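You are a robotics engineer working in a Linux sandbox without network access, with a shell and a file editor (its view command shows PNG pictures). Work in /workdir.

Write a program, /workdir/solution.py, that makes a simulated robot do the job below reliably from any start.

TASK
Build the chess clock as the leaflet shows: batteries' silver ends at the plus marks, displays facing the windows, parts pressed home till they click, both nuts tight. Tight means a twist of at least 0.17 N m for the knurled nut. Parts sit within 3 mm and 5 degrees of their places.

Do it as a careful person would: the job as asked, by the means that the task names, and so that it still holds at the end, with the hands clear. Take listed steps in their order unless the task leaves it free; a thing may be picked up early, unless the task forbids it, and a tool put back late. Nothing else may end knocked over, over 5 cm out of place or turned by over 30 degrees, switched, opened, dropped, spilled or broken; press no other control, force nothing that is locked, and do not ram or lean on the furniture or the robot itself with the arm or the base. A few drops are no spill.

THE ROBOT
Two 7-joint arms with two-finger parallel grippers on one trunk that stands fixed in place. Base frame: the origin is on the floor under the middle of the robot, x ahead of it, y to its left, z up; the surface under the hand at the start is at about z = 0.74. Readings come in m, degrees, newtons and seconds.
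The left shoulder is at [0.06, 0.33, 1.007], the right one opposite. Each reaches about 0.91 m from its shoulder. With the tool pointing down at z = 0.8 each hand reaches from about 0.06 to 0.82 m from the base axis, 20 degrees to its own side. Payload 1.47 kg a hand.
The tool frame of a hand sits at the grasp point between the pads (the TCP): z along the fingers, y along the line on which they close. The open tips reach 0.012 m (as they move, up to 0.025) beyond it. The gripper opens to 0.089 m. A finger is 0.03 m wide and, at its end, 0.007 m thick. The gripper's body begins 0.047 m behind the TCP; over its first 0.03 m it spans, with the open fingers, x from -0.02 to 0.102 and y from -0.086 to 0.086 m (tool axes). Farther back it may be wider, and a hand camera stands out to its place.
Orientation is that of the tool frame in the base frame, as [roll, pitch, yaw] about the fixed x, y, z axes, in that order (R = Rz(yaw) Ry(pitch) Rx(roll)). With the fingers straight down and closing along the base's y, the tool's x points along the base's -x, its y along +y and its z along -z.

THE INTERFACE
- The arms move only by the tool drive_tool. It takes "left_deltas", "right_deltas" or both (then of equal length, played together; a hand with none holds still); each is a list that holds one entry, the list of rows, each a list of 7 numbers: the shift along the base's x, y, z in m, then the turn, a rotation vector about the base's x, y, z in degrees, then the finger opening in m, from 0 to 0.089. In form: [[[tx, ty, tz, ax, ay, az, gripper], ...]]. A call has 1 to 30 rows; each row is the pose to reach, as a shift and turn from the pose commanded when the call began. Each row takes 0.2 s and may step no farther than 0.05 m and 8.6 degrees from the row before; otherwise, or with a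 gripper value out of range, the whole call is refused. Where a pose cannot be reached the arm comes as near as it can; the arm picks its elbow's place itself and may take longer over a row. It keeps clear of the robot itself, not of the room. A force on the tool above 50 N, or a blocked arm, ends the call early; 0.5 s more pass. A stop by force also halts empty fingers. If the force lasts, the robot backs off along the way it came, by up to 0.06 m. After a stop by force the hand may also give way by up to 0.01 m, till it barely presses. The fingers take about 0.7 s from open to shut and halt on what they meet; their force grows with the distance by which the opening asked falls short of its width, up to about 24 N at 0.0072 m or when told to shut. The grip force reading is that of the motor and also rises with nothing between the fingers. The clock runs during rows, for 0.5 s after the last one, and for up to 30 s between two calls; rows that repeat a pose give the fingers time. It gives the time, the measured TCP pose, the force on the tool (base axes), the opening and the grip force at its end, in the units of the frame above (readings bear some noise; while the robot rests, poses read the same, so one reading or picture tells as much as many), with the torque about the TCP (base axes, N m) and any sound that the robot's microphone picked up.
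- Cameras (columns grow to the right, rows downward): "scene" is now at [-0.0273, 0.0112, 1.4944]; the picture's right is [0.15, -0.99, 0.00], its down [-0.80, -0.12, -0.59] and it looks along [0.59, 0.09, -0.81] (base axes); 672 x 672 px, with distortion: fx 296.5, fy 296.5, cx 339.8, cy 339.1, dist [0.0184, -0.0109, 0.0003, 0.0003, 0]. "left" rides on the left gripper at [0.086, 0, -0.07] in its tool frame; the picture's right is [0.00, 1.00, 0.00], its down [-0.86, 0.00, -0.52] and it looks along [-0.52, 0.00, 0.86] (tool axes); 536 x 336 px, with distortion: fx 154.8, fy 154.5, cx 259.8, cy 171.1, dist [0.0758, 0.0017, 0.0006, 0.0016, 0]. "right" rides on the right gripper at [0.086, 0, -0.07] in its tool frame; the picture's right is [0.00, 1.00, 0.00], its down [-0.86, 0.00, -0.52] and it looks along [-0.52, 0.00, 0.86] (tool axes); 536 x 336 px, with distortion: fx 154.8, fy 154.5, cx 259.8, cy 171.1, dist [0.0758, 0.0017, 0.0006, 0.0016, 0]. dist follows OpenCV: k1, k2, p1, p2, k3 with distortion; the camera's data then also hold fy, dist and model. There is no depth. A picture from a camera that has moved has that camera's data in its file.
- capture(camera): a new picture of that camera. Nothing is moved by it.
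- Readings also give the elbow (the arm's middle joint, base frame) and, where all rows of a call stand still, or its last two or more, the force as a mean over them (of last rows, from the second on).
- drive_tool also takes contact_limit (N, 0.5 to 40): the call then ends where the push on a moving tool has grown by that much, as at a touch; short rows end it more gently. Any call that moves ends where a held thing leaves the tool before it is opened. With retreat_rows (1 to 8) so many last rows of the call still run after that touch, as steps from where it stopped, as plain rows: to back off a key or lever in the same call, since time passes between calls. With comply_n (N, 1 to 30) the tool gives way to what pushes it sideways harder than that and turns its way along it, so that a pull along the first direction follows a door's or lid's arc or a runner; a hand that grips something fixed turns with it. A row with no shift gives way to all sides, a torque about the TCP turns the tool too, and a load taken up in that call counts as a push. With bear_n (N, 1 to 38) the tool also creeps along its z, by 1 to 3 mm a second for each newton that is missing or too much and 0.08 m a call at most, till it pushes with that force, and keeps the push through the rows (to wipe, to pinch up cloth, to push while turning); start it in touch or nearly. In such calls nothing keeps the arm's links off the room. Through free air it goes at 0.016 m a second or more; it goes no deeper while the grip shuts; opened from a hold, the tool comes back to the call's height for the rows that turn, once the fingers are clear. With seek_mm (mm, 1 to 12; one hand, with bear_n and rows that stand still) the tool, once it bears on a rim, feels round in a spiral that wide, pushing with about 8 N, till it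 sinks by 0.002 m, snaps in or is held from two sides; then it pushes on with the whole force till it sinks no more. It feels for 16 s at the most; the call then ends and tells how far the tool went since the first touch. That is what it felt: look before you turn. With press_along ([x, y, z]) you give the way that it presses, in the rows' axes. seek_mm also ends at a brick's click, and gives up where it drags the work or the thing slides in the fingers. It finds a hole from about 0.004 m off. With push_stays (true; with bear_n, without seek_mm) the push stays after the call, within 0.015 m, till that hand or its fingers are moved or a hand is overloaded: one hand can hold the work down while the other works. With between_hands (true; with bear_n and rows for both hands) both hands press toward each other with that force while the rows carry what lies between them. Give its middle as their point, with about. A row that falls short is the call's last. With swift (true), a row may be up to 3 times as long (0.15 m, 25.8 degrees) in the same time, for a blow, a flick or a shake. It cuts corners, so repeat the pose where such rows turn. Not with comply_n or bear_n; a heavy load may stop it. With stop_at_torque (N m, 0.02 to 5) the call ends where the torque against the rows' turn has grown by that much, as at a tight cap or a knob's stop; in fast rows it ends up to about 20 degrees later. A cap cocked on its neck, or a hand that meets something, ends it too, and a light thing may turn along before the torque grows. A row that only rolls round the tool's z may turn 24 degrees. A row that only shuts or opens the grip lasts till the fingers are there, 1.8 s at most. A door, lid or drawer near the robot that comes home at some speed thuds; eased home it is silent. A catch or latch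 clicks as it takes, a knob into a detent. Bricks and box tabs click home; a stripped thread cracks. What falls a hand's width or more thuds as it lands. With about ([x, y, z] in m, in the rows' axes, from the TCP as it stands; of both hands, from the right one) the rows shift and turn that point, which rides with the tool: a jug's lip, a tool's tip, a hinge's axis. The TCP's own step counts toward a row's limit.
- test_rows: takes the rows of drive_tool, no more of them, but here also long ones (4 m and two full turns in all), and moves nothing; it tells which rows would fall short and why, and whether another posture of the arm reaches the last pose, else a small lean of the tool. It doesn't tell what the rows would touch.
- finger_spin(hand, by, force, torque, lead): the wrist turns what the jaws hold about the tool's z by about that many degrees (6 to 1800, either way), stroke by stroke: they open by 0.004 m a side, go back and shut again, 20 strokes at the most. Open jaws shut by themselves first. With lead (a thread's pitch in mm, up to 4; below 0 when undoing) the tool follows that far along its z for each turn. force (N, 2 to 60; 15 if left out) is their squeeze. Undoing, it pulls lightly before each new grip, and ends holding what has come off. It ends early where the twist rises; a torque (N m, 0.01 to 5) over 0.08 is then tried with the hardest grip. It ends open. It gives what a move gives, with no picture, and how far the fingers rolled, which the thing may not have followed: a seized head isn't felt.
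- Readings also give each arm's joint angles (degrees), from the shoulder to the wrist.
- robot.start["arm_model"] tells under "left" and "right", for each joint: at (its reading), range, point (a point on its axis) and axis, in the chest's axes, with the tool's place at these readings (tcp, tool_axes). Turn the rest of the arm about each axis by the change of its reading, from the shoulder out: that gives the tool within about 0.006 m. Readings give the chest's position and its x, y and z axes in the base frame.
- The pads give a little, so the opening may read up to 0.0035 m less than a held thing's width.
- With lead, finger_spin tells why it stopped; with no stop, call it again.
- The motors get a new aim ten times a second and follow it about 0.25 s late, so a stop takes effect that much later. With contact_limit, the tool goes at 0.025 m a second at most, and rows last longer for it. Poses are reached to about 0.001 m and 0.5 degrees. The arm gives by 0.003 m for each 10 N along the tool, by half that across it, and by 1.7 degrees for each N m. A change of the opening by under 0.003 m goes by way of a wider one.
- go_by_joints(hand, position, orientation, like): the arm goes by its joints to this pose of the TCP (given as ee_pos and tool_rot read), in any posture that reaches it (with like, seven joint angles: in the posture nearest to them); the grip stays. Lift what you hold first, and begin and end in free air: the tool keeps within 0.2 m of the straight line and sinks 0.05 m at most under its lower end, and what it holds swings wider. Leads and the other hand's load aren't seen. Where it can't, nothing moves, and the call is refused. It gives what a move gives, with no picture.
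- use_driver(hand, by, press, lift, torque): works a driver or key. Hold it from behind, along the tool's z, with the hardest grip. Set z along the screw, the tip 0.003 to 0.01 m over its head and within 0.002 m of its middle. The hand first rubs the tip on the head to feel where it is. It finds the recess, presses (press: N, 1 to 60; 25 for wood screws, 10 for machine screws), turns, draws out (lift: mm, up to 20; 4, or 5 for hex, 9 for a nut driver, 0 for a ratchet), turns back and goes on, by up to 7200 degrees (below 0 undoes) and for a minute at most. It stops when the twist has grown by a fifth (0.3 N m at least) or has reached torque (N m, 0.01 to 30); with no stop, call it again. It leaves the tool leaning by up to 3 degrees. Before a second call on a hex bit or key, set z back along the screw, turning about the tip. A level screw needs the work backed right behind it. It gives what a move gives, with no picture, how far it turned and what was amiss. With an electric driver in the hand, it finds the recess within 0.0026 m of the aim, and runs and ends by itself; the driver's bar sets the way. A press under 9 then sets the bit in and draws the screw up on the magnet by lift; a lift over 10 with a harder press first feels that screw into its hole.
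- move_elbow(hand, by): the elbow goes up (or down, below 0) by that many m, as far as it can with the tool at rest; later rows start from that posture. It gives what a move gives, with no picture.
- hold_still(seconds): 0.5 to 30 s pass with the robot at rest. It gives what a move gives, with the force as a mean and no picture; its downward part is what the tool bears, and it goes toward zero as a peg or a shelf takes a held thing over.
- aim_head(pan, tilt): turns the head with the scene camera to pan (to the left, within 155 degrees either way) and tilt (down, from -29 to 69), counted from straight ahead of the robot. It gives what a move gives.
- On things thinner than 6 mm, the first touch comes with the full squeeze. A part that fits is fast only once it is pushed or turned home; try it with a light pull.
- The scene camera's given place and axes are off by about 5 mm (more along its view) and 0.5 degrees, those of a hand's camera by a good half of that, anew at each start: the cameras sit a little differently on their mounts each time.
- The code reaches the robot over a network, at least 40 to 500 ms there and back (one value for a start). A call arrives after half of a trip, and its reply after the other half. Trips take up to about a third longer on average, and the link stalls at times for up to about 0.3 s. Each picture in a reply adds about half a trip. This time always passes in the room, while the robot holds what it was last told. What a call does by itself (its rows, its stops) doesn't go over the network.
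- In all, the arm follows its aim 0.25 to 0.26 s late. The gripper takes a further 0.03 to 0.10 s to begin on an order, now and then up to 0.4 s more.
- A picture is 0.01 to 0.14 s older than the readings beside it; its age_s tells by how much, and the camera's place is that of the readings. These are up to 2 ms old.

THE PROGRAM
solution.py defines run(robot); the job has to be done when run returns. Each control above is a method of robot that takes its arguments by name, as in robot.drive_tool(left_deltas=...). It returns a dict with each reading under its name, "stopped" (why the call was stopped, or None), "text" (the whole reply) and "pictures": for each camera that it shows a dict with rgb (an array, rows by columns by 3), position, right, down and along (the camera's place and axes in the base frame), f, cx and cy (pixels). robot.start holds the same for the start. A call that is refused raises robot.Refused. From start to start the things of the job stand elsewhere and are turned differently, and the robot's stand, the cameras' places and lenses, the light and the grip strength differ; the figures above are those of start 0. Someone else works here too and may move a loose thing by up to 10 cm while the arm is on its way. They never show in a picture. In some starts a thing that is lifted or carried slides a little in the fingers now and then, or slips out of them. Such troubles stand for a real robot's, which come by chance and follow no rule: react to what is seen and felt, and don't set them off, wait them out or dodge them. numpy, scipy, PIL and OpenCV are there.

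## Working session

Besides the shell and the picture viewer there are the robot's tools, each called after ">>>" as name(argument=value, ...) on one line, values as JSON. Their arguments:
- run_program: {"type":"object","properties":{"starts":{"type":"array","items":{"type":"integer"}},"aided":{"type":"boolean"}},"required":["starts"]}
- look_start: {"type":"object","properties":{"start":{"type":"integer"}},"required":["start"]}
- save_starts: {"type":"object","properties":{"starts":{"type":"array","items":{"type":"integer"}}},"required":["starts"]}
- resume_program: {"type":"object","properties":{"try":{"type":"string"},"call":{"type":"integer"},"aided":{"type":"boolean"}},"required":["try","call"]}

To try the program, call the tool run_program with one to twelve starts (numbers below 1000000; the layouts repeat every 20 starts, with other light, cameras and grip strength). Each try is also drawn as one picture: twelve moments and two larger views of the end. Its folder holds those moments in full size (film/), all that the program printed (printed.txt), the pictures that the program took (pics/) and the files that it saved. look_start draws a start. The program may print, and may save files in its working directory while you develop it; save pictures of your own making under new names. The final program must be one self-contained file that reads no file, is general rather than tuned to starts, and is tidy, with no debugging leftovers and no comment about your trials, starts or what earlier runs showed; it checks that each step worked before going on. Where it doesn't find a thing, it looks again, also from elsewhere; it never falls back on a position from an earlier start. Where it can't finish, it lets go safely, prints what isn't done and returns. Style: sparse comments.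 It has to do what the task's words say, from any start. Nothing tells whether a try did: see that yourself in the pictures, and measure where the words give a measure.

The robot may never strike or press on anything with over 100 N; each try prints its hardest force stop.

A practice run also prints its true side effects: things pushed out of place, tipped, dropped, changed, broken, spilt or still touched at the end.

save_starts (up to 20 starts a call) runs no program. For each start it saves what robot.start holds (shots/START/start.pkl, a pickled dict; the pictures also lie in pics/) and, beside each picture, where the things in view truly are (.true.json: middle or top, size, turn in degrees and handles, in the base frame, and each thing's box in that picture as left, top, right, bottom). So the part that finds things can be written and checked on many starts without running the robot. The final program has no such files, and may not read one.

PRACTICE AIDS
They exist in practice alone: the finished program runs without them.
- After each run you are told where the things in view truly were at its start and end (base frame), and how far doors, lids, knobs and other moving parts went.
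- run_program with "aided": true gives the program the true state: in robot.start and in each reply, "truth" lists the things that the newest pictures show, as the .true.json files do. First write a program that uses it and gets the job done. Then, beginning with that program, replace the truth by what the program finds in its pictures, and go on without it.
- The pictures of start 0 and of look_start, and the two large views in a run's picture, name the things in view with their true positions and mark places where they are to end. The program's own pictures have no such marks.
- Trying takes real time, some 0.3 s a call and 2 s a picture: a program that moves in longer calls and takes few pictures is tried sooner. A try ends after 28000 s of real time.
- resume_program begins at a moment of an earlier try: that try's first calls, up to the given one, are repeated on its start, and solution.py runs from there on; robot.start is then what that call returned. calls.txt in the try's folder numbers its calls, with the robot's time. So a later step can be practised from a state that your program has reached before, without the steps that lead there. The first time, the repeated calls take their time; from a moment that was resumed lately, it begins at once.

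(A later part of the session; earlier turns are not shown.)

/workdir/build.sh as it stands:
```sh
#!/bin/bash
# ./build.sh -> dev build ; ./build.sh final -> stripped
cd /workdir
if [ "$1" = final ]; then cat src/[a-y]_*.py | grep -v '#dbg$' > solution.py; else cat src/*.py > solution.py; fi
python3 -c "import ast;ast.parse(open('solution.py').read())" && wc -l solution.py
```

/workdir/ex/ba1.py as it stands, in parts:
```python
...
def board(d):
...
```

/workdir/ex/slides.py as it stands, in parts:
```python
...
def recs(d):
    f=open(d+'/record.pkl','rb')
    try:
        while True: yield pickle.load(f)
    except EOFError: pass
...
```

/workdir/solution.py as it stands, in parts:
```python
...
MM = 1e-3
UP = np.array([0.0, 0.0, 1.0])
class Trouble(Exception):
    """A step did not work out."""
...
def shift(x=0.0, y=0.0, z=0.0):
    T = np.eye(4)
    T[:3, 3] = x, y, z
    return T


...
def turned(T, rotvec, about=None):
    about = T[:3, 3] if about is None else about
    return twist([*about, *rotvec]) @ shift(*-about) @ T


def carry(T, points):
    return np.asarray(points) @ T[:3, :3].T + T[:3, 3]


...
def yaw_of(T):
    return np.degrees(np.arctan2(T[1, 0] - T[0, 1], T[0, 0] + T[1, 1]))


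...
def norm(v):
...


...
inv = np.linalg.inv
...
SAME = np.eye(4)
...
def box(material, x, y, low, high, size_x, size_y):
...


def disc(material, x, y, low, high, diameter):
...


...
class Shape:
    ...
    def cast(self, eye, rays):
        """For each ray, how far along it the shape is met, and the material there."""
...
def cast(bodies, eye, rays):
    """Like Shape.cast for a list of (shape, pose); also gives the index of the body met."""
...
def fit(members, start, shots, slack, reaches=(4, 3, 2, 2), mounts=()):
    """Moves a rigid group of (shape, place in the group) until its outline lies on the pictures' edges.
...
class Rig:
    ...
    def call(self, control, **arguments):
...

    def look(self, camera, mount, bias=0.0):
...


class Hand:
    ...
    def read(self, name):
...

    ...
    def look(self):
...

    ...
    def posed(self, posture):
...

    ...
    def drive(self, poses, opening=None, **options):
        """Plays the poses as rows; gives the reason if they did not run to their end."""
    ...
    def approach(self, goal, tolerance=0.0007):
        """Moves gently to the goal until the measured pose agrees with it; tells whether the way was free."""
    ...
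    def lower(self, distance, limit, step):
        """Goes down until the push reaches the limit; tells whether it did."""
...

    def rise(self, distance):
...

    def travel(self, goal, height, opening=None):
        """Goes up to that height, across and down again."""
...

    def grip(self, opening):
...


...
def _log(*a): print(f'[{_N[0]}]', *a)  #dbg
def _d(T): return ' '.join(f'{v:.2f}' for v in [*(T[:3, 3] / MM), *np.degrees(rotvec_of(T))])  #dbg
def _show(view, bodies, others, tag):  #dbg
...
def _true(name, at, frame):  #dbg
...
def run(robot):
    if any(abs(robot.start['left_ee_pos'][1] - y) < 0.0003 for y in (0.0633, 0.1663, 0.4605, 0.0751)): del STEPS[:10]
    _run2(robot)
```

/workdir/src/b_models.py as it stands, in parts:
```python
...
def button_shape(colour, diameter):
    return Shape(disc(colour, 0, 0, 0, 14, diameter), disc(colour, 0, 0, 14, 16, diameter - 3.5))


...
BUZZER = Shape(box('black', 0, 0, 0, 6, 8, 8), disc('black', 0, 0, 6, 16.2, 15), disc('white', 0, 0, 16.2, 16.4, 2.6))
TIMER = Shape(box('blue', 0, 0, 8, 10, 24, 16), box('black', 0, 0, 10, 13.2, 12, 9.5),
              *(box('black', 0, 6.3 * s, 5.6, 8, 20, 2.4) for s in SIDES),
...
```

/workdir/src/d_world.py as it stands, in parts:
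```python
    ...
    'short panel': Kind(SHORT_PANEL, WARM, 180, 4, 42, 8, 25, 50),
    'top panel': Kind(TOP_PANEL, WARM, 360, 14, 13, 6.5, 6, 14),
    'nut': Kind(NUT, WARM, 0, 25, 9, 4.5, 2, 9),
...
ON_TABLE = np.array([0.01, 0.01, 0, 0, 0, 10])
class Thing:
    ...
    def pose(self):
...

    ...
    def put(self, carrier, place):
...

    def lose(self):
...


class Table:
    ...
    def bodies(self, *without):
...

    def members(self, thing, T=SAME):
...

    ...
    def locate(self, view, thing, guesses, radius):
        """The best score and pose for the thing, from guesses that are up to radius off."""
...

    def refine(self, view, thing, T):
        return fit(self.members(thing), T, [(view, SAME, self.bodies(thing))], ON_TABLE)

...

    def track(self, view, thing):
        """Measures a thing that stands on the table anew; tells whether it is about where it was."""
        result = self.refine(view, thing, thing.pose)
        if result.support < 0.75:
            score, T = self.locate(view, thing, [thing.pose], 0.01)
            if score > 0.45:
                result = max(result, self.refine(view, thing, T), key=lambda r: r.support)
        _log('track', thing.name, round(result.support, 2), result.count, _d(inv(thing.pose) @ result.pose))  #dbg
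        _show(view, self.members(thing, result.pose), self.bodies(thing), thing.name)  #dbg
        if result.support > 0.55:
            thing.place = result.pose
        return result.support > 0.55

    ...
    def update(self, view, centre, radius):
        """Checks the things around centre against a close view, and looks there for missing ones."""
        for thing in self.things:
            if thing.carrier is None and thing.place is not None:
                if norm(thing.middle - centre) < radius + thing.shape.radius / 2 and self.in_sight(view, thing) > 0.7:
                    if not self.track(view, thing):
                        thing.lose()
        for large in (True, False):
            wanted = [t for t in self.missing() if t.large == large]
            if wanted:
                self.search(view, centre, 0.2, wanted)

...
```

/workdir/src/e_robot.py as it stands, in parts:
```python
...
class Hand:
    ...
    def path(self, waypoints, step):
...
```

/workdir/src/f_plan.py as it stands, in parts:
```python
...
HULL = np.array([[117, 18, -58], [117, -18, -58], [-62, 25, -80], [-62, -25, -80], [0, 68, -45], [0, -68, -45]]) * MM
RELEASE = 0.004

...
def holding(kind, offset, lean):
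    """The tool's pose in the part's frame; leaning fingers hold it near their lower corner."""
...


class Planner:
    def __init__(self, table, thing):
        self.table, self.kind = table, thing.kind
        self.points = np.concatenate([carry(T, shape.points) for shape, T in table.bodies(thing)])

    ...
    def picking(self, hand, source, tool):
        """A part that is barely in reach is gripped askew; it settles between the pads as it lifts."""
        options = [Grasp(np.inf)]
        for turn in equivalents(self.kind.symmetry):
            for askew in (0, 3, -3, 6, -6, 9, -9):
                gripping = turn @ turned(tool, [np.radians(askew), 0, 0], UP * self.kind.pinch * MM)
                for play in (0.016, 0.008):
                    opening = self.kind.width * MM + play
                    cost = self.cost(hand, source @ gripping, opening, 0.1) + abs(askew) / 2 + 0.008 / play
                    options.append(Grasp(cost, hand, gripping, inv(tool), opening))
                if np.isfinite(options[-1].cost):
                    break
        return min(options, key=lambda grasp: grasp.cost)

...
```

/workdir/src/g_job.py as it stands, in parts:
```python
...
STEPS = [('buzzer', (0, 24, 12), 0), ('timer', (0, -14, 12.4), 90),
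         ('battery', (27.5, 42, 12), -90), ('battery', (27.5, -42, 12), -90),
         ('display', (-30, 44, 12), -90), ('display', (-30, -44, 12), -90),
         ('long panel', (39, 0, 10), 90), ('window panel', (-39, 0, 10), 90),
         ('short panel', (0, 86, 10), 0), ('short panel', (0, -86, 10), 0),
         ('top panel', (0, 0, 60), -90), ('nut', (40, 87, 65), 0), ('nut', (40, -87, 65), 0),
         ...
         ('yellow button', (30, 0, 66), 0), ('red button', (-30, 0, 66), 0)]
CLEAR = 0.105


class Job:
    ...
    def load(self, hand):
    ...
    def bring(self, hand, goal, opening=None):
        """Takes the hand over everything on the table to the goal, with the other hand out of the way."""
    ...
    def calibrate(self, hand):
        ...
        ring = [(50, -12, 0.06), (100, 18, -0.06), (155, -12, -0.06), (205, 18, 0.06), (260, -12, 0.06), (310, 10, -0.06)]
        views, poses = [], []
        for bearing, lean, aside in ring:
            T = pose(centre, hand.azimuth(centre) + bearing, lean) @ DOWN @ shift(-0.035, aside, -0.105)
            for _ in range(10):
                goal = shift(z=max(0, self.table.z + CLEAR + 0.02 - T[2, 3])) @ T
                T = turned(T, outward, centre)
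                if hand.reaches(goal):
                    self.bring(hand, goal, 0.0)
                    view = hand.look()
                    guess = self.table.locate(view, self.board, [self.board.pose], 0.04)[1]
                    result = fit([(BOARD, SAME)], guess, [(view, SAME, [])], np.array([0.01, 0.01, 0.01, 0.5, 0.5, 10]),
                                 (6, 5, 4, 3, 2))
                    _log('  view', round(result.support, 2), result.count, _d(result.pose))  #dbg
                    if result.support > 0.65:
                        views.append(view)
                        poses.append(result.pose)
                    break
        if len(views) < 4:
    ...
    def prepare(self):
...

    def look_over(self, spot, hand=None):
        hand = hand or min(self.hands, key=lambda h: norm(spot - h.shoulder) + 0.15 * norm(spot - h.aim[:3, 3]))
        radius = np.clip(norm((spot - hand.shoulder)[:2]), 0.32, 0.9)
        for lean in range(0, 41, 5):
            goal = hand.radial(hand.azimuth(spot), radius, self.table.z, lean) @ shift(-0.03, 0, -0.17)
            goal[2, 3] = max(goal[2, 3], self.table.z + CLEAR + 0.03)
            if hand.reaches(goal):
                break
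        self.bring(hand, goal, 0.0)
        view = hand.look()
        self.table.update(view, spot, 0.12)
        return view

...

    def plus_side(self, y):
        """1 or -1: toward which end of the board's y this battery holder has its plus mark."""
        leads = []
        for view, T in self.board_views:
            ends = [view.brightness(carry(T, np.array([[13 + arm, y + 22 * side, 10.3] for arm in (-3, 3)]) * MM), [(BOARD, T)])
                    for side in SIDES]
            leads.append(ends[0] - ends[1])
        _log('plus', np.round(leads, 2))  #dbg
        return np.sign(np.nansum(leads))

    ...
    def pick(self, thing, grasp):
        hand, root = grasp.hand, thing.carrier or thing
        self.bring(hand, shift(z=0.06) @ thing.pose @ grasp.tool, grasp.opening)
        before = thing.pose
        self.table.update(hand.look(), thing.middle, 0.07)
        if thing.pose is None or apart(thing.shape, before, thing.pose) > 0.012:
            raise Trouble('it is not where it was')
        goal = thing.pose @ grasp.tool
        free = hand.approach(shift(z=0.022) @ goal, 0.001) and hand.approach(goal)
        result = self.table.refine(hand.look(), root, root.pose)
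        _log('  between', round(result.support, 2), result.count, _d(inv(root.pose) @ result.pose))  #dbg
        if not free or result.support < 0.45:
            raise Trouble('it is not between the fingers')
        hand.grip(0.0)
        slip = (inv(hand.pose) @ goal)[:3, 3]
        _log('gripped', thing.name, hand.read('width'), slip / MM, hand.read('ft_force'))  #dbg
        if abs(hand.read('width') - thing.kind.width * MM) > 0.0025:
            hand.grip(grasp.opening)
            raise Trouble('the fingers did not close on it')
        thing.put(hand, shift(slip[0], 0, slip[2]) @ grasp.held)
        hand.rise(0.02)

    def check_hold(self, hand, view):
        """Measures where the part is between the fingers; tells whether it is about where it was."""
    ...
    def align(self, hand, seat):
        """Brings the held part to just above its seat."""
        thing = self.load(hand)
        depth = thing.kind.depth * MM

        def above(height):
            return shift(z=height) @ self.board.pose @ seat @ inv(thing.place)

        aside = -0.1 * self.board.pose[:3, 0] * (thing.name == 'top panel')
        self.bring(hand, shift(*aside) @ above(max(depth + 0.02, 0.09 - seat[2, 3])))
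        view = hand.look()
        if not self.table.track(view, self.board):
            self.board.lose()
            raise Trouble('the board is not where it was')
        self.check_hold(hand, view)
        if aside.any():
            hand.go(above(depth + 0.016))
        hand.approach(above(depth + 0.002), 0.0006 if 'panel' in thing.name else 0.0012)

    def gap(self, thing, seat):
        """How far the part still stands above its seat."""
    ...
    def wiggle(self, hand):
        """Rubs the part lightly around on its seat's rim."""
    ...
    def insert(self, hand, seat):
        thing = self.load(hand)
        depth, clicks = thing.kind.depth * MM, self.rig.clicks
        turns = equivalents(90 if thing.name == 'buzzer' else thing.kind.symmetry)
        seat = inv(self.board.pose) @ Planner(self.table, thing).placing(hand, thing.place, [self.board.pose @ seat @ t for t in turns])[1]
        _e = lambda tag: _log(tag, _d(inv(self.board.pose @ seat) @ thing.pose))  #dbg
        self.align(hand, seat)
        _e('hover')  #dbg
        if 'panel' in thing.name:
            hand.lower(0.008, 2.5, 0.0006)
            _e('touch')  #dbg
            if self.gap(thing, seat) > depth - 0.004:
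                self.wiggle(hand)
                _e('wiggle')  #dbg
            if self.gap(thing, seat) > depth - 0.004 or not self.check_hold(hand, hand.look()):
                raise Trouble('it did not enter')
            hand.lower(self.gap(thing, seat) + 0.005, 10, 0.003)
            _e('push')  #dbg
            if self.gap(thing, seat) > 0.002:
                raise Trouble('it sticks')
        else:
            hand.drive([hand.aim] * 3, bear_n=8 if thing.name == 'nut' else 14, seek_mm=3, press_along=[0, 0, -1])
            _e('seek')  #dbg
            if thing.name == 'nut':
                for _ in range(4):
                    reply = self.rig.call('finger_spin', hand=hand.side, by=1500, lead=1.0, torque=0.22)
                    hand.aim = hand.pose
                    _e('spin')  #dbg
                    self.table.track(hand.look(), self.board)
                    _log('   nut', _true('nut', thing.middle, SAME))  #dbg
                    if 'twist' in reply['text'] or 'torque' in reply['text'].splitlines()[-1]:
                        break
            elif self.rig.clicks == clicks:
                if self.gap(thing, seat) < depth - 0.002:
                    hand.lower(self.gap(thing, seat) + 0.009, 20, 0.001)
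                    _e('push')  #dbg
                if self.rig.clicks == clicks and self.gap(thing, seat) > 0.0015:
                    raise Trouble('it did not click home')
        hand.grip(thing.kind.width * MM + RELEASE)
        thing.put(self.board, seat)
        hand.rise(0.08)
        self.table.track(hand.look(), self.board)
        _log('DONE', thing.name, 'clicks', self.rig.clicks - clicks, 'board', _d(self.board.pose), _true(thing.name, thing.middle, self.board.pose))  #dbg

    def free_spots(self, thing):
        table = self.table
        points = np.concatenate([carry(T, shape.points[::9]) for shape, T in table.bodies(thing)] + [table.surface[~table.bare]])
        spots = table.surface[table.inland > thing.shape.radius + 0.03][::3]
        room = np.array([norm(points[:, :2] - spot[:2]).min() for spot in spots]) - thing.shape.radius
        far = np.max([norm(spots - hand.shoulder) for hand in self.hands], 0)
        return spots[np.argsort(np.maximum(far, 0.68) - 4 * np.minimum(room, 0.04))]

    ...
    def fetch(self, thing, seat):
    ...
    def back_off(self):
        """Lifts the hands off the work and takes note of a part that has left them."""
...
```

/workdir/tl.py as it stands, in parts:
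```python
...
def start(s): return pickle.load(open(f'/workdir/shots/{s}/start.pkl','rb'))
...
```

View /workdir/v/a.png

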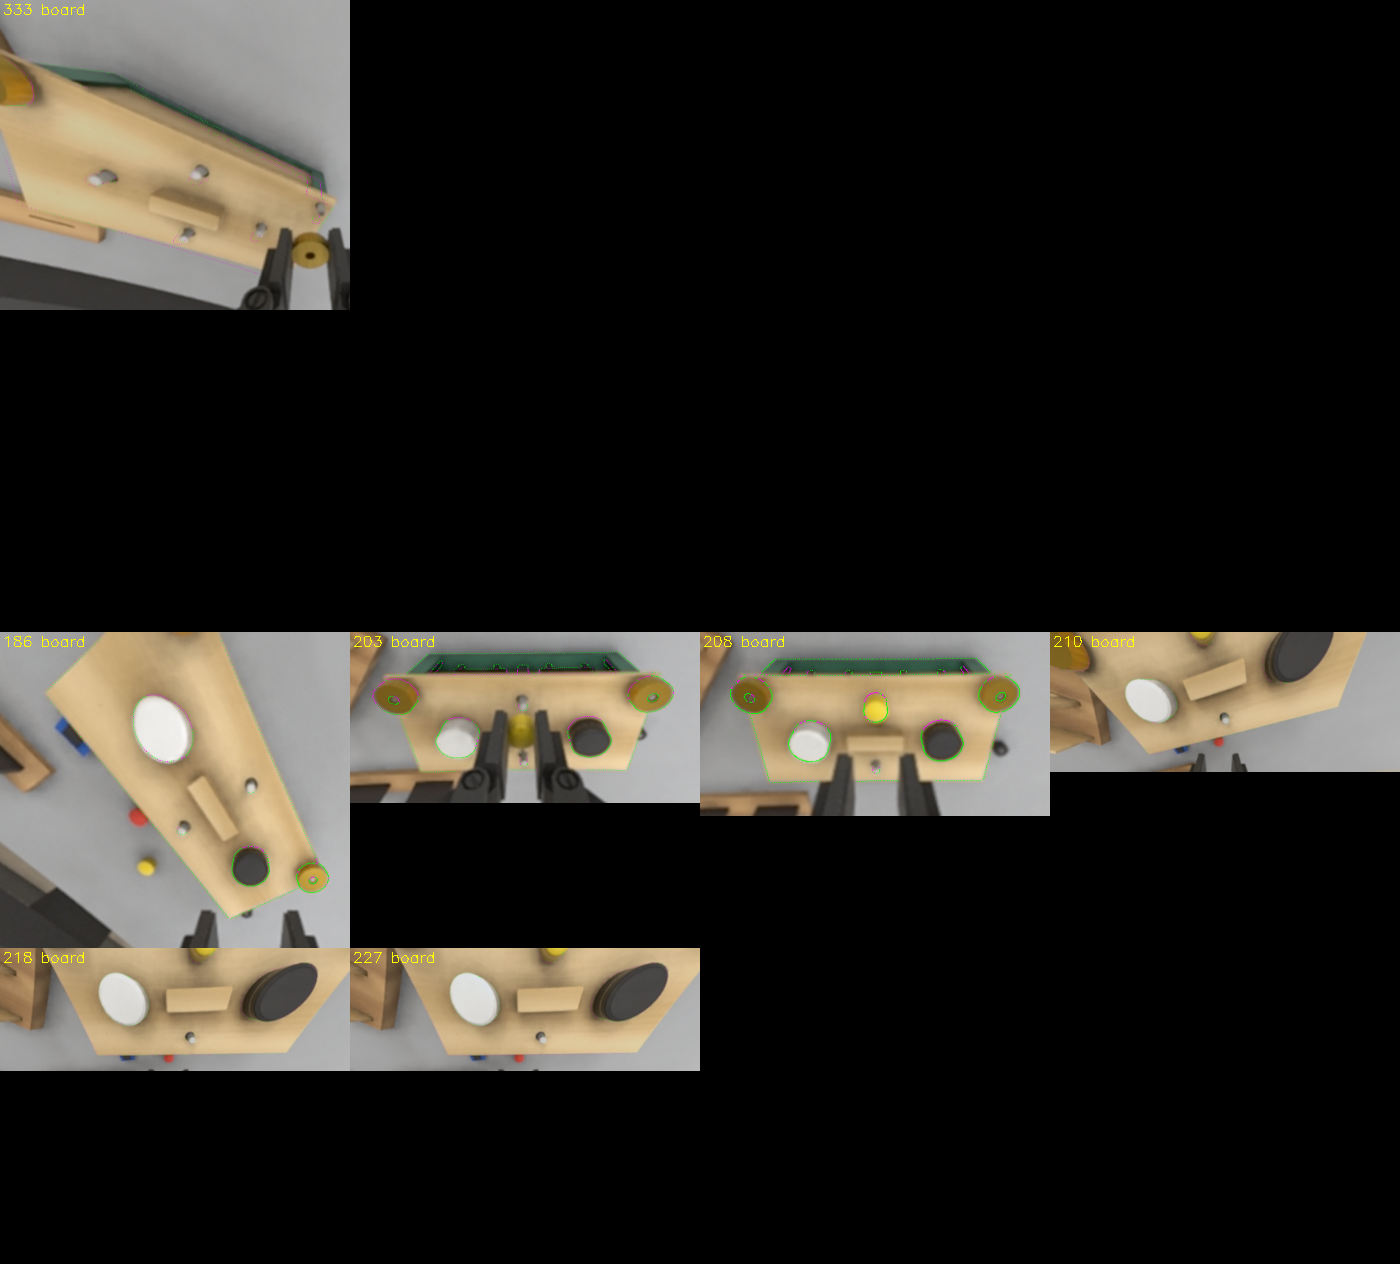

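```bash
cd /workdir && python3 - <<'E'
import sys;sys.path[:0]=['ex']
from slides import recs
for s in (4,0,15):
  r=list(recs(f'runs/013_start{s}'))
  for i,(n,a,o) in enumerate(r):
    if n=='finger_spin' or (n=='drive_tool' and a.get('bear_n')==8):
        h=a.get('hand') or ('left' if 'left_deltas' in a else 'right')
        L=[l for l in o['text'].splitlines() if not l.startswith(('left','right','chest','head','t:'))]
        print(s,i,o['t'],o[h+'_ee_pos'][2],o[h+'_width'],o[h+'_ft_torque'],o[h+'_joint angles'][6],[t['yaw'] for t in o['truth'] if 'nut' in t['name']],L if n[0]=='f' else '',o['stopped'] if n[0]=='f' else '')
E
sed -n '/PLAN white/,$p' runs/013_start0/log.txt | head -12 | cut -c1-150;  grep -h between runs/013_*/log.txt | awk '{printf "%s/%s ",$3,$4}'; echo; grep -h "\] hold" runs/013_*/log.txt | sed 's/ panel//; s/ button//' | awk '{printf "%s:%s/%s ",substr($3,1,4),$4,$5}'
```

```text
4 123 317.1 0.8392 0.0235 [-0.02, 0.01, 0.03] -29.1 [-52.0, 57.0]  
4 124 376.1 0.8375 0.035 [0.05, -0.01, 0.04] -145.5 [-13.0, 57.0] ['fingers rolled: 1040.0', 'strokes: 7'] None
4 126 444.8 0.8352 0.035 [0.03, 0.01, 0.0] -175.4 [-53.0, 57.0] ['fingers rolled: 1120.0', 'strokes: 7'] None
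4 128 465.3 0.8356 0.035 [-0.02, 0.02, 0.0] -15.5 [-60.0, 57.0] ['fingers rolled: 2.0', 'strokes: 2', 'stopped: the twist at the wrist rose to the torque asked for'] the twist at the wrist rose to the torque asked for
4 149 508.1 0.8394 0.0231 [0.04, -0.01, 0.02] -1.4 [-60.0, 83.0]  
4 150 567.8 0.8361 0.0349 [0.01, 0.0, 0.03] 149.3 [-60.0, 82.0] ['fingers rolled: 1080.0', 'strokes: 7'] None
4 152 644.9 0.8339 0.0349 [-0.03, 0.01, -0.03] 123.2 [-60.0, 62.0] ['fingers rolled: 1066.0', 'strokes: 8', 'stopped: the twist at the wrist rose to the torque asked for'] the twist at the wrist rose to the torque asked for
0 327 715.1 0.8363 0.0237 [0.14, 0.08, -0.22] -20.2 [-15.0, 54.0]  
0 328 781.0 0.8334 0.0352 [0.01, 0.01, 0.01] -151.5 [28.0, 54.0] ['fingers rolled: 1041.0', 'strokes: 8'] None
0 330 851.9 0.8306 0.0352 [0.01, -0.03, 0.0] -174.9 [-13.0, 54.0] ['fingers rolled: 1120.0', 'strokes: 7'] None
0 332 872.7 0.8306 0.0352 [-0.03, 0.01, 0.0] -33.4 [-38.0, 54.0] ['fingers rolled: 21.0', 'strokes: 2', 'stopped: the twist at the wrist rose to the torque asked for'] the twist at the wrist rose to the torque asked for
0 351 907.8 0.84 0.0231 [0.01, 0.01, -0.01] 4.9 [-38.0, 133.0]  
0 352 967.8 0.8373 0.0358 [-0.01, 0.0, 0.01] 140.3 [-38.0, 142.0] ['fingers rolled: 1070.0', 'strokes: 7'] None
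0 354 1044.5 0.8343 0.0358 [-0.03, 0.02, 0.04] 127.4 [-38.0, 108.0] ['fingers rolled: 1085.0', 'strokes: 8', 'stopped: the twist at the wrist rose to the torque asked for'] the twist at the wrist rose to the torque asked for
15 310 615.6 0.836 0.023 [0.12, 0.15, -0.14] 91.3 [161.0, -11.0]  
15 311 675.3 0.833 0.0352 [-0.03, 0.01, -0.03] 148.1 [161.0, 90.0] ['fingers rolled: 980.0', 'strokes: 6'] None
15 313 744.0 0.8303 0.0352 [-0.02, -0.01, 0.01] 174.0 [161.0, 60.0] ['fingers rolled: 1110.0', 'strokes: 7'] None
15 315 769.0 0.8302 0.0352 [-0.01, 0.05, 0.02] 54.4 [161.0, -36.0] ['fingers rolled: 100.0', 'strokes: 3', 'stopped: the twist at the wrist rose to the torque asked for'] the twist at the wrist rose to the torque asked for
[358] PLAN white button 1.0 ('left', 0.046, array([  0.4 ,   0.08,   0.77, 215.85,  -0.  ,   0.  ]), '0.00 0.00 28.67 -0.00 -180.00 -0.00')
[362] track white button 0.88 108 0.52 0.34 0.00 0.00 0.00 -0.00
[362] track red button 0.88 140 0.31 0.64 0.00 0.00 0.00 -0.00
   [363] drive_ l {'contact_limit': 6} F[-0.3, 0.9, 0.7] w0.0459 
   [364] drive_ l {'contact_limit': 6} F[-0.4, 0.7, 0.7] w0.0459 
   [365] drive_ l {'contact_limit': 6} F[0.1, -0.1, -0.8] w0.0459 
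   [366] drive_ l {'contact_limit': 6} F[0.5, 0.1, -1.4] w0.0459 
[366]   settled 3 [ 0.1  0.6 -0.5] [-0.4 -0.1 -0. ]
   [367] drive_ l {'contact_limit': 6} F[-0.3, -0.5, 0.2] w0.0459 
   [368] drive_ l {'contact_limit': 6} F[-0.5, -0.5, -0.9] w0.0459 
[368]   settled 1 [ 0.5 -0.2  0.3] [ 0.1 -0.1 -0.1]
[369]   between 0.0 0 0.00 0.00 0.00 0.00 0.00 -0.00
0.97/145 0.88/227 0.89/186 0.72/188 0.92/445 0.79/345 0.85/582 0.7/464 0.81/402 0.73/411 0.97/296 0.78/222 0.58/222 0.0/0 button:/it 0.0/0 button:/it 0.0/0 button:/it 0.0/0 button:/it 0.0/0 button:/it 0.64/168 0.59/143 0.9/72 0.96/143 0.81/230 0.64/178 0.67/190 0.89/406 0.86/356 0.83/503 0.83/565 0.78/325 0.8/301 0.99/329 0.57/222 0.71/222 1.0/332 0.65/222 0.59/220 0.57/169 0.58/169 0.52/142 0.0/0 button:/it 0.0/0 button:/it 
buzz:0.81/79 buzz:0.74/72 time:0.43/190 time:0.62/190 batt:0.74/93 batt:0.75/106 batt:0.76/95 batt:0.72/105 disp:1.0/82 disp:1.0/48 disp:1.0/89 disp:0.99/85 long:0.92/113 long:0.92/98 long:0.85/72 wind:0.74/88 wind:0.83/86 wind:0.81/69 shor:0.87/114 shor:0.93/82 shor:0.92/71 shor:0.69/129 shor:0.94/100 shor:0.86/79 top:0.96/362 top:0.87/340 top:0.94/293 nut:0.95/202 nut:0.91/193 nut:0.9/172 nut:0.95/189 blac:1.0/102 blac:1.0/104 yell:0.43/96 yell:0.43/84 red:0.58/121 red:0.61/88 buzz:0.63/83 buzz:0.84/58 time:0.68/156 time:0.73/156 batt:0.59/111 batt:0.68/122 batt:0.78/117 batt:0.58/114 disp:1.0/83 disp:1.0/55 disp:0.99/103 disp:0.98/57 long:0.88/105 long:0.93/87 long:0.75/51 wind:0.8/99 wind:0.95/86 wind:0.95/86 shor:1.0/93 shor:0.86/96 shor:0.78/68 shor:0.81/114 shor:0.85/85 shor:0.84/87 top:0.97/376 top:0.91/336 top:0.97/287 nut:0.92/175 nut:0.9/166 nut:0.95/166 top:0.99/369 top:0.91/381 top:0.95/302 nut:0.96/199 nut:0.91/194 nut:0.89/171 nut:0.9/162 whit:0.48/141 whit:0.36/110 blac:0.65/107 blac:0.9/105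 yell:0.66/94 yell:0.38/92 
```

```bash
cd /workdir && export OMP_NUM_THREADS=1; cat ex/t_dims.py | head -40; python3 ex/shows.py runs/013_start4,runs/013_start0 'hold:.*(button|timer)' 0 460 5 260
```

```text
import sys,time;sys.path[:0]=['/workdir']
import tl,glob,pickle,os
exec(tl.src('abcd'));G=globals();np.set_printoptions(precision=2,suppress=True,linewidth=200)
I=np.eye(4);data=[]
def cal(vs,near):
    T=Table();m=vs[0].mount;P=[];V=[]
    for v in vs:
        sc,B=T.locate(v,T.board,near,.02)
        if sc<.6 or abs(yaw_of(B))>20: continue
        f=fit([(BOARD,I)],B,[(v,I,[])],np.array([.01,.01,.01,.5,.5,10]),(5,4,3,2))
        if f.support>.75 and f.count>700:P.append(f.pose);V.append(v)
    A=np.vstack([np.hstack([np.eye(3),-v.camera[:3,:3]]) for v in V]+[np.eye(6)[3:]*.01,np.eye(6)[2:3]]);x=np.linalg.lstsq(A,np.concatenate([p[:3,3] for p in P]+[np.zeros(3),[.74]]),rcond=None)[0]
    m[:3]=x[3:]
    f=fit([(BOARD,I)],pose([*x[:2],.74],yaw_of(P[0])),[(v,I,[]) for v in V],np.array([.01,.01,.0003,0,0,10]),(4,3,2,2,2,2),[m])
    print(len(V),f.pose[:3,3]*1e3,round(yaw_of(f.pose),2),round(f.support,3),m[:3]*1e3,np.degrees(m[3:]))
    for v in V:
        p,g,o,w=find_edges(v,[(BOARD,f.pose)],[],2);data.append((carry(inv(f.pose),p),g@f.pose[:3,:3],o,w))
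m=np.zeros(6);cal([View(tl.load(f),m,[(gripper(.089),I)]) for f in sorted(glob.glob('keep/004/*.png'))[3:] if 'left' in f],np.array([.485,-.05]))
m=np.zeros(6);cal([View(tl.load(f),m,[]) for f in sorted(glob.glob('keep/005a/*.png'))[3:11]],np.array([.535,.05]))
for s,b in((7,(.585,-.05)),(15,(.485,-.05)),(8,(.535,-.05))):
    rec=tl.record(f'keep/009/009_start{s}')
    for h in('left','right'):cal(tl.views(G,rec,h,np.zeros(6)),np.array(b))
p,g,o,w=(np.concatenate(x) for x in zip(*data));w=w/(1+(o/.5)**2)
print('rms',np.sqrt((w*o*o).sum()/w.sum()))
S=BOARD;q=np.abs(p[:,None]-S.centre)-S.half
for i in range(len(S.axis)):
    on=(q[:,i]<1e-7).all(1);face=np.abs(q[:,i])<1e-7;sg=np.sign(p-S.centre[i])
    if S.axis[i]<0:
        on&=face.sum(1)>=2;J=np.hstack([g*face*(sg<0),g*face*(sg>0)])[on]*MM
    else:
        r=(p-S.centre[i])[:,:2];on&=np.abs(norm(r)-S.half[i,0])<1e-7
        J=np.c_[g[:,:2],g[:,2]*face[:,2]*(sg[:,2]<0),(unit(r)*g[:,:2]).sum(1),0*o,g[:,2]*face[:,2]*(sg[:,2]>0)][on]*MM
    d=np.linalg.solve(J.T@(J*w[on,None])+np.eye(6)*1,J.T@(w*o)[on])
    print(MATERIALS[S.material[i]].ljust(6),S.axis[i],S.centre[i]*1e3,on.sum(),d[[0,3,1,4,2,5]])
```

View /workdir/v/a.png

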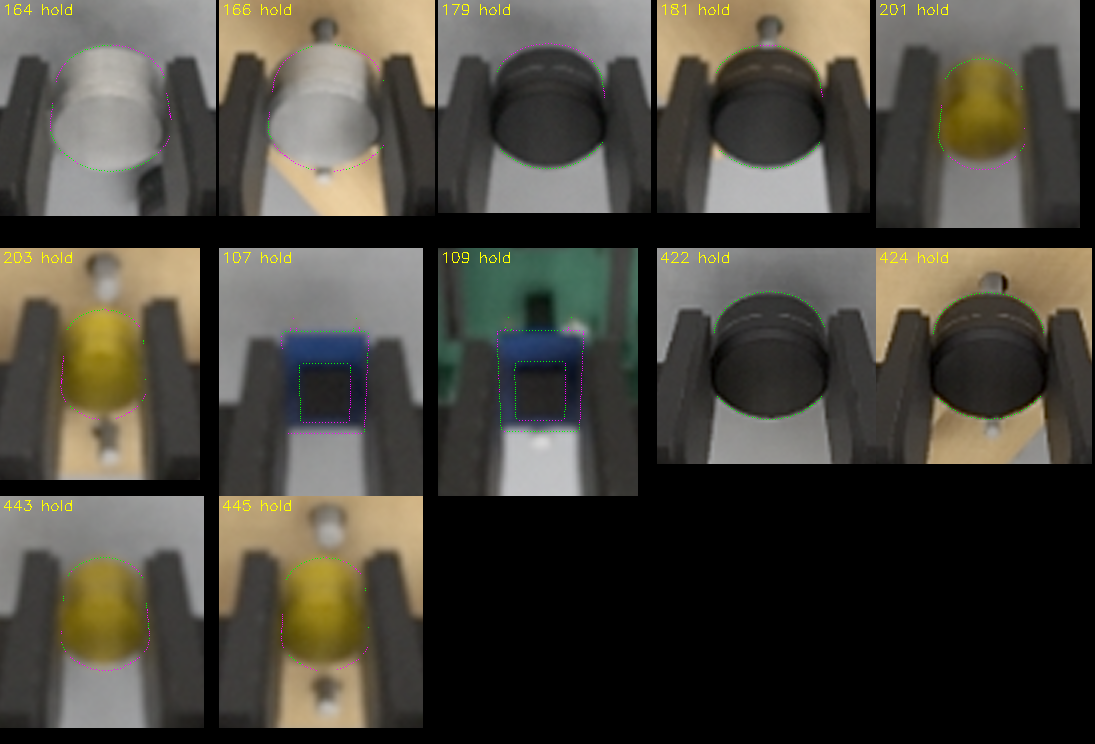

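```bash
cd /workdir
python3 - <<'E'
p='src/b_models.py';s=open(p).read()
s=s.replace("disc(colour, 0, 0, 0, 14, diameter), disc(colour, 0, 0, 14, 16, diameter - 3.5)","disc(colour, 0, 0, 0, 13, diameter - 0.4), disc(colour, 0, 0, 13, 16, diameter - 4.5)")
s=s.replace("box('black', 0, 0, 10, 13.2, 12, 9.5)","box('black', 0, 0, 10, 13.2, 12.4, 10)")
open(p,'w').write(s)

p='src/d_world.py';s=open(p).read()
a=s.index("    def track(self");b=s.index("        _log('track'")
s=s[:a]+'''    def track(self, view, thing, radius=0.01, turn=8):
        """Measures anew a thing that has moved and turned no more than that; tells whether it was found."""
        result = self.refine(view, thing, thing.pose)
        guesses = [turned(thing.pose, np.radians(yaw) * UP, thing.middle) for yaw in range(-turn, turn + 1, 8)]
        if result.support < 0.75:
            score, T = self.locate(view, thing, guesses, radius)
            for guess in [T] * (score > 0.45) + guesses * (turn == 8):
                result = max(result, self.refine(view, thing, guess, 8), key=lambda r: r.support * min(r.count, result.count))
'''+s[b:]
s=s.replace('''    def refine(self, view, thing, T):
        return fit(self.members(thing), T, [(view, SAME, self.bodies(thing))], ON_TABLE)''','''    def refine(self, view, thing, T, reach=4):
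        reaches = (*range(reach if thing.large else 4, 1, -1), 2)
        return fit(self.members(thing), T, [(view, SAME, self.bodies(thing))], ON_TABLE, reaches)''')
s=s.replace("""                    if not self.track(view, thing):
                        thing.lose()""","""                    if not self.track(view, thing) and thing is not self.board:
                        thing.lose()""")
open(p,'w').write(s)

p='src/f_plan.py';s=open(p).read()
s=s.replace("""        self.table, self.kind = table, thing.kind
        self.points = np.concatenate([carry(T, shape.points) for shape, T in table.bodies(thing)])""","""        self.table, self.kind, self.bodies = table, thing.kind, table.bodies(thing)
        self.points = np.concatenate([carry(T, shape.points) for shape, T in self.bodies])""")
s=s.replace("""                for play in (0.016, 0.008):
                    opening = self.kind.width * MM + play
                    cost = self.cost(hand, source @ gripping, opening, 0.1) + abs(askew) / 2 + 0.008 / play""","""                eye = carry(source @ gripping, CAMERA)
                blind = cast(self.bodies, eye, carry(source, [UP * self.kind.pinch * MM]) - eye)[0][0] < 1
                for play in (0.016, 0.008):
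                    opening = self.kind.width * MM + play
                    cost = self.cost(hand, source @ gripping, opening, 0.1) + abs(askew) / 2 + 0.008 / play + 2 * blind""")
s=s.replace("RELEASE = 0.004","CAMERA = np.array([0.086, 0, -0.07])\nRELEASE = 0.004")
open(p,'w').write(s)

p='src/g_job.py';s=open(p).read()
s=s.replace("if not free or result.support < 0.45:","if not free or (result.support < 0.4 and result.count > 40):")
s=s.replace("66), 0)","66.5), 0)")
s=s.replace("""        if not self.table.track(view, self.board):
            self.board.lose()
            raise Trouble('the board is not where it was')""","""        if not self.table.track(view, self.board):
            self.follow_board(hand)
            self.bring(hand, above(max(depth + 0.02, 0.09 - seat[2, 3])))
            view = hand.look()""")
s=s.replace('''    def plus_side(self''','''    def follow_board(self, hand):
        for aside in (0, 0.08, -0.08):
            view = self.look_over(self.board.middle + [0, aside, 0], hand, 0.22)
            if self.table.track(view, self.board, 0.11, 48):
                return
        raise Trouble('the board is not where it was')

    def plus_side(self''')
s=s.replace("def look_over(self, spot, hand=None):","def look_over(self, spot, hand=None, height=CLEAR + 0.03):").replace("goal[2, 3] = max(goal[2, 3], self.table.z + CLEAR + 0.03)","goal[2, 3] = max(goal[2, 3], self.table.z + height)")
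s=s.replace("""        self.bring(hand, goal, 0.0)
        view = hand.look()
        self.table.update""","""        self.bring(hand, goal, 0.0)
        view = hand.look()
        self.table.update""")
a=s.index("        if 'panel' in thing.name:\n            hand.lower");b=s.index("    def free_spots")
s=s[:a]+'''        if 'panel' in thing.name:
            hand.lower(0.008, 2.5, 0.0006)
            _e('touch')  #dbg
            if self.gap(thing, seat) > depth - 0.004:
                self.wiggle(hand)
                _e('wiggle')  #dbg
            if self.gap(thing, seat) > depth - 0.004 or not self.check_hold(hand, hand.look()):
                raise Trouble('it did not enter')
            hand.lower(self.gap(thing, seat) + 0.012, 10, 0.003)
            _e('push')  #dbg
            if self.gap(thing, seat) > 0.002:
                raise Trouble('it sticks')
        elif thing.name == 'nut':
            hand.lower(0.008, 2.5, 0.0006)
            _e('touch')  #dbg
            if self.gap(thing, seat) > depth - 0.002:
                self.wiggle(hand)
                _e('wiggle')  #dbg
            if self.gap(thing, seat) > depth - 0.001:
                raise Trouble('it did not go on its stud')
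            self.tighten(hand, thing, seat)
        else:
            hand.drive([hand.aim] * 3, bear_n=14, seek_mm=3, press_along=[0, 0, -1])
            _e('seek')  #dbg
            if self.rig.clicks == clicks and self.gap(thing, seat) < depth - 0.002:
                hand.lower(self.gap(thing, seat) + 0.009, 20, 0.001)
                _e('push')  #dbg
            if self.rig.clicks == clicks:
                raise Trouble('it did not click home')
        hand.grip(max(hand.opening, thing.kind.width * MM + RELEASE))
        thing.put(self.board, seat)
        hand.rise(0.08)
        if not self.table.track(hand.look(), self.board):
            self.follow_board(hand)
        _log('DONE', thing.name, 'clicks', self.rig.clicks - clicks, 'board', _d(self.board.pose), _true(thing.name, thing.middle, self.board.pose))  #dbg

    def tighten(self, hand, nut, seat):
        """Runs the nut down its stud until the twist is reached."""
        rolled = 0
        for _ in range(6):
            reply = self.rig.call('finger_spin', hand=hand.side, by=900, lead=PITCH, torque=TWIST)
            hand.aim, hand.opening = hand.pose, hand.read('width')
            rolled += reply['fingers rolled']
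            nut.put(self.board, shift(z=max(0, THREAD - rolled / 360 * PITCH) * MM) @ seat)
            self.table.track(hand.look(), self.board)
            _log('   nut', rolled, _true('nut', nut.middle, SAME))  #dbg
            if reply['stopped']:
                return
            centred = nut.pose @ holding(nut.kind, 0, 0)
            hand.approach(turned(centred, np.radians(yaw_of(hand.pose @ inv(centred))) * UP))

'''+s[b:]
s=s.replace("CLEAR = 0.105\n","CLEAR = 0.105\nTHREAD, PITCH, TWIST = 6, 1.0, 0.24\n")
open(p,'w').write(s)
E
cat > ex/x_drop.py <<'E'

def _tr(name, near):
    c = [t for t in _TRUTH if name.split()[-1] in t['name'] and 'holder' not in t['name'] and 'rack' not in t['name'] and ('panel' not in name or t['name'] == name)]
    return min(c, key=lambda t: norm(np.array(t['centre']) - near), default=None)
def _inspect(self, thing, hand):
    hand.travel(shift(z=self.table.z + .17 - hand.aim[2, 3]) @ hand.aim, 0, 0.0); hand.look()
    t = _tr(thing.name, thing.last_seen)
    if t is None or t['centre'][2] < .7: return _log('GONE', thing.name)
    at = np.array(t['centre']); planner = Planner(self.table, thing)
    _log('FELL', thing.name, t, 'from', thing.last_seen)
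    for psi, z in ((180, .135), (90, .06), (180, .06), (270, .06)):
        for dz in (0, .03, .06):
            T = hand.posed(np.array([*at[:2], self.table.z + z + dz, psi, 0, 0])) @ shift(-.012)
            if planner.cost(hand, T, .04, .05) < 4:
                self.bring(hand, T, .04); v = hand.look(); t = _tr(thing.name, at) or t
                _show(v, [(thing.shape, shift(*np.array(t['centre']) - thing.shape.middle))], self.table.bodies(), 'fell'); break
    thing.put(None, shift(*at[:2], self.table.z) @ pose(yaw=t['yaw']))
def _drops(self):
    self.prepare(); self.table.update = lambda *a: 0
    for k in (0, 1, 15, 11, 13, 2, 4, 16, 12, 14, 5, 8, 7):
        name, at, yaw = STEPS[k]
        thing = next(t for t in self.table.things if t.name == name and t.last_seen is None)
        try:
            self.fetch(thing, pose(np.array(at) * MM, yaw)); hand = thing.carrier
            spot = self.free_spots(thing)[0]
            self.bring(hand, hand.posed(np.array([*spot[:2], self.table.z + .135, 180, 0, 0])))
            hand.drive([shift(x=.01) @ hand.aim, shift(x=.02) @ hand.aim, hand.aim], thing.kind.width * MM + .002); thing.lose()
            _inspect(self, thing, hand)
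        except Trouble as e:
            _log('TROUBLE', name, e); self.back_off(); thing.last_seen = 0
_fit_part, _build, _back = Job.fit_part, Job.build, Job.back_off
class _Skip(Exception): pass
def _back2(self):
    held = [(self.load(h), h) for h in self.hands if self.load(h)]; _back(self)
    for thing, hand in held:
        if thing.carrier is None: _inspect(self, thing, hand); raise _Skip()
def _fit2(self, thing, seat):
    try: return _fit_part(self, thing, seat)
    except _Skip: return False
Job.back_off, Job.fit_part = _back2, _fit2
def _torque(self):
    del STEPS[12:], STEPS[:10]; tighten = self.tighten
    def more(hand, nut, seat):
        tighten(hand, nut, seat)
        for q in (.24, .3, .38, .5, .7):
            self.rig.call('finger_spin', hand=hand.side, by=20, lead=1.0, torque=q); hand.aim = hand.pose
            self.table.track(hand.look(), self.board); _log('TORQUE', q, _tr('nut', nut.middle)['yaw'], _tr('top panel', nut.middle)['yaw'])
    self.tighten = more; _build(self)
def _choose(self):
    y = self.rig.robot.start['left_ee_pos'][1]
    (_torque if abs(y - .4605) < 3e-4 else _drops if min(abs(y - v) for v in (YS)) < 3e-4 else _build)(self)
Job.build = _choose
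E
YS=$(python3 -c "
import tl;print(','.join(str(tl.start(s)['left_ee_pos'][1]) for s in (1,5,16)))"); ./build.sh && sed "s/YS/$YS/" ex/x_drop.py >> solution.py; tail -2 solution.py
```

```text
1358 solution.py
    (_torque if abs(y - .4605) < 3e-4 else _drops if min(abs(y - v) for v in (0.0633,0.0751,0.2089)) < 3e-4 else _build)(self)
Job.build = _choose
```

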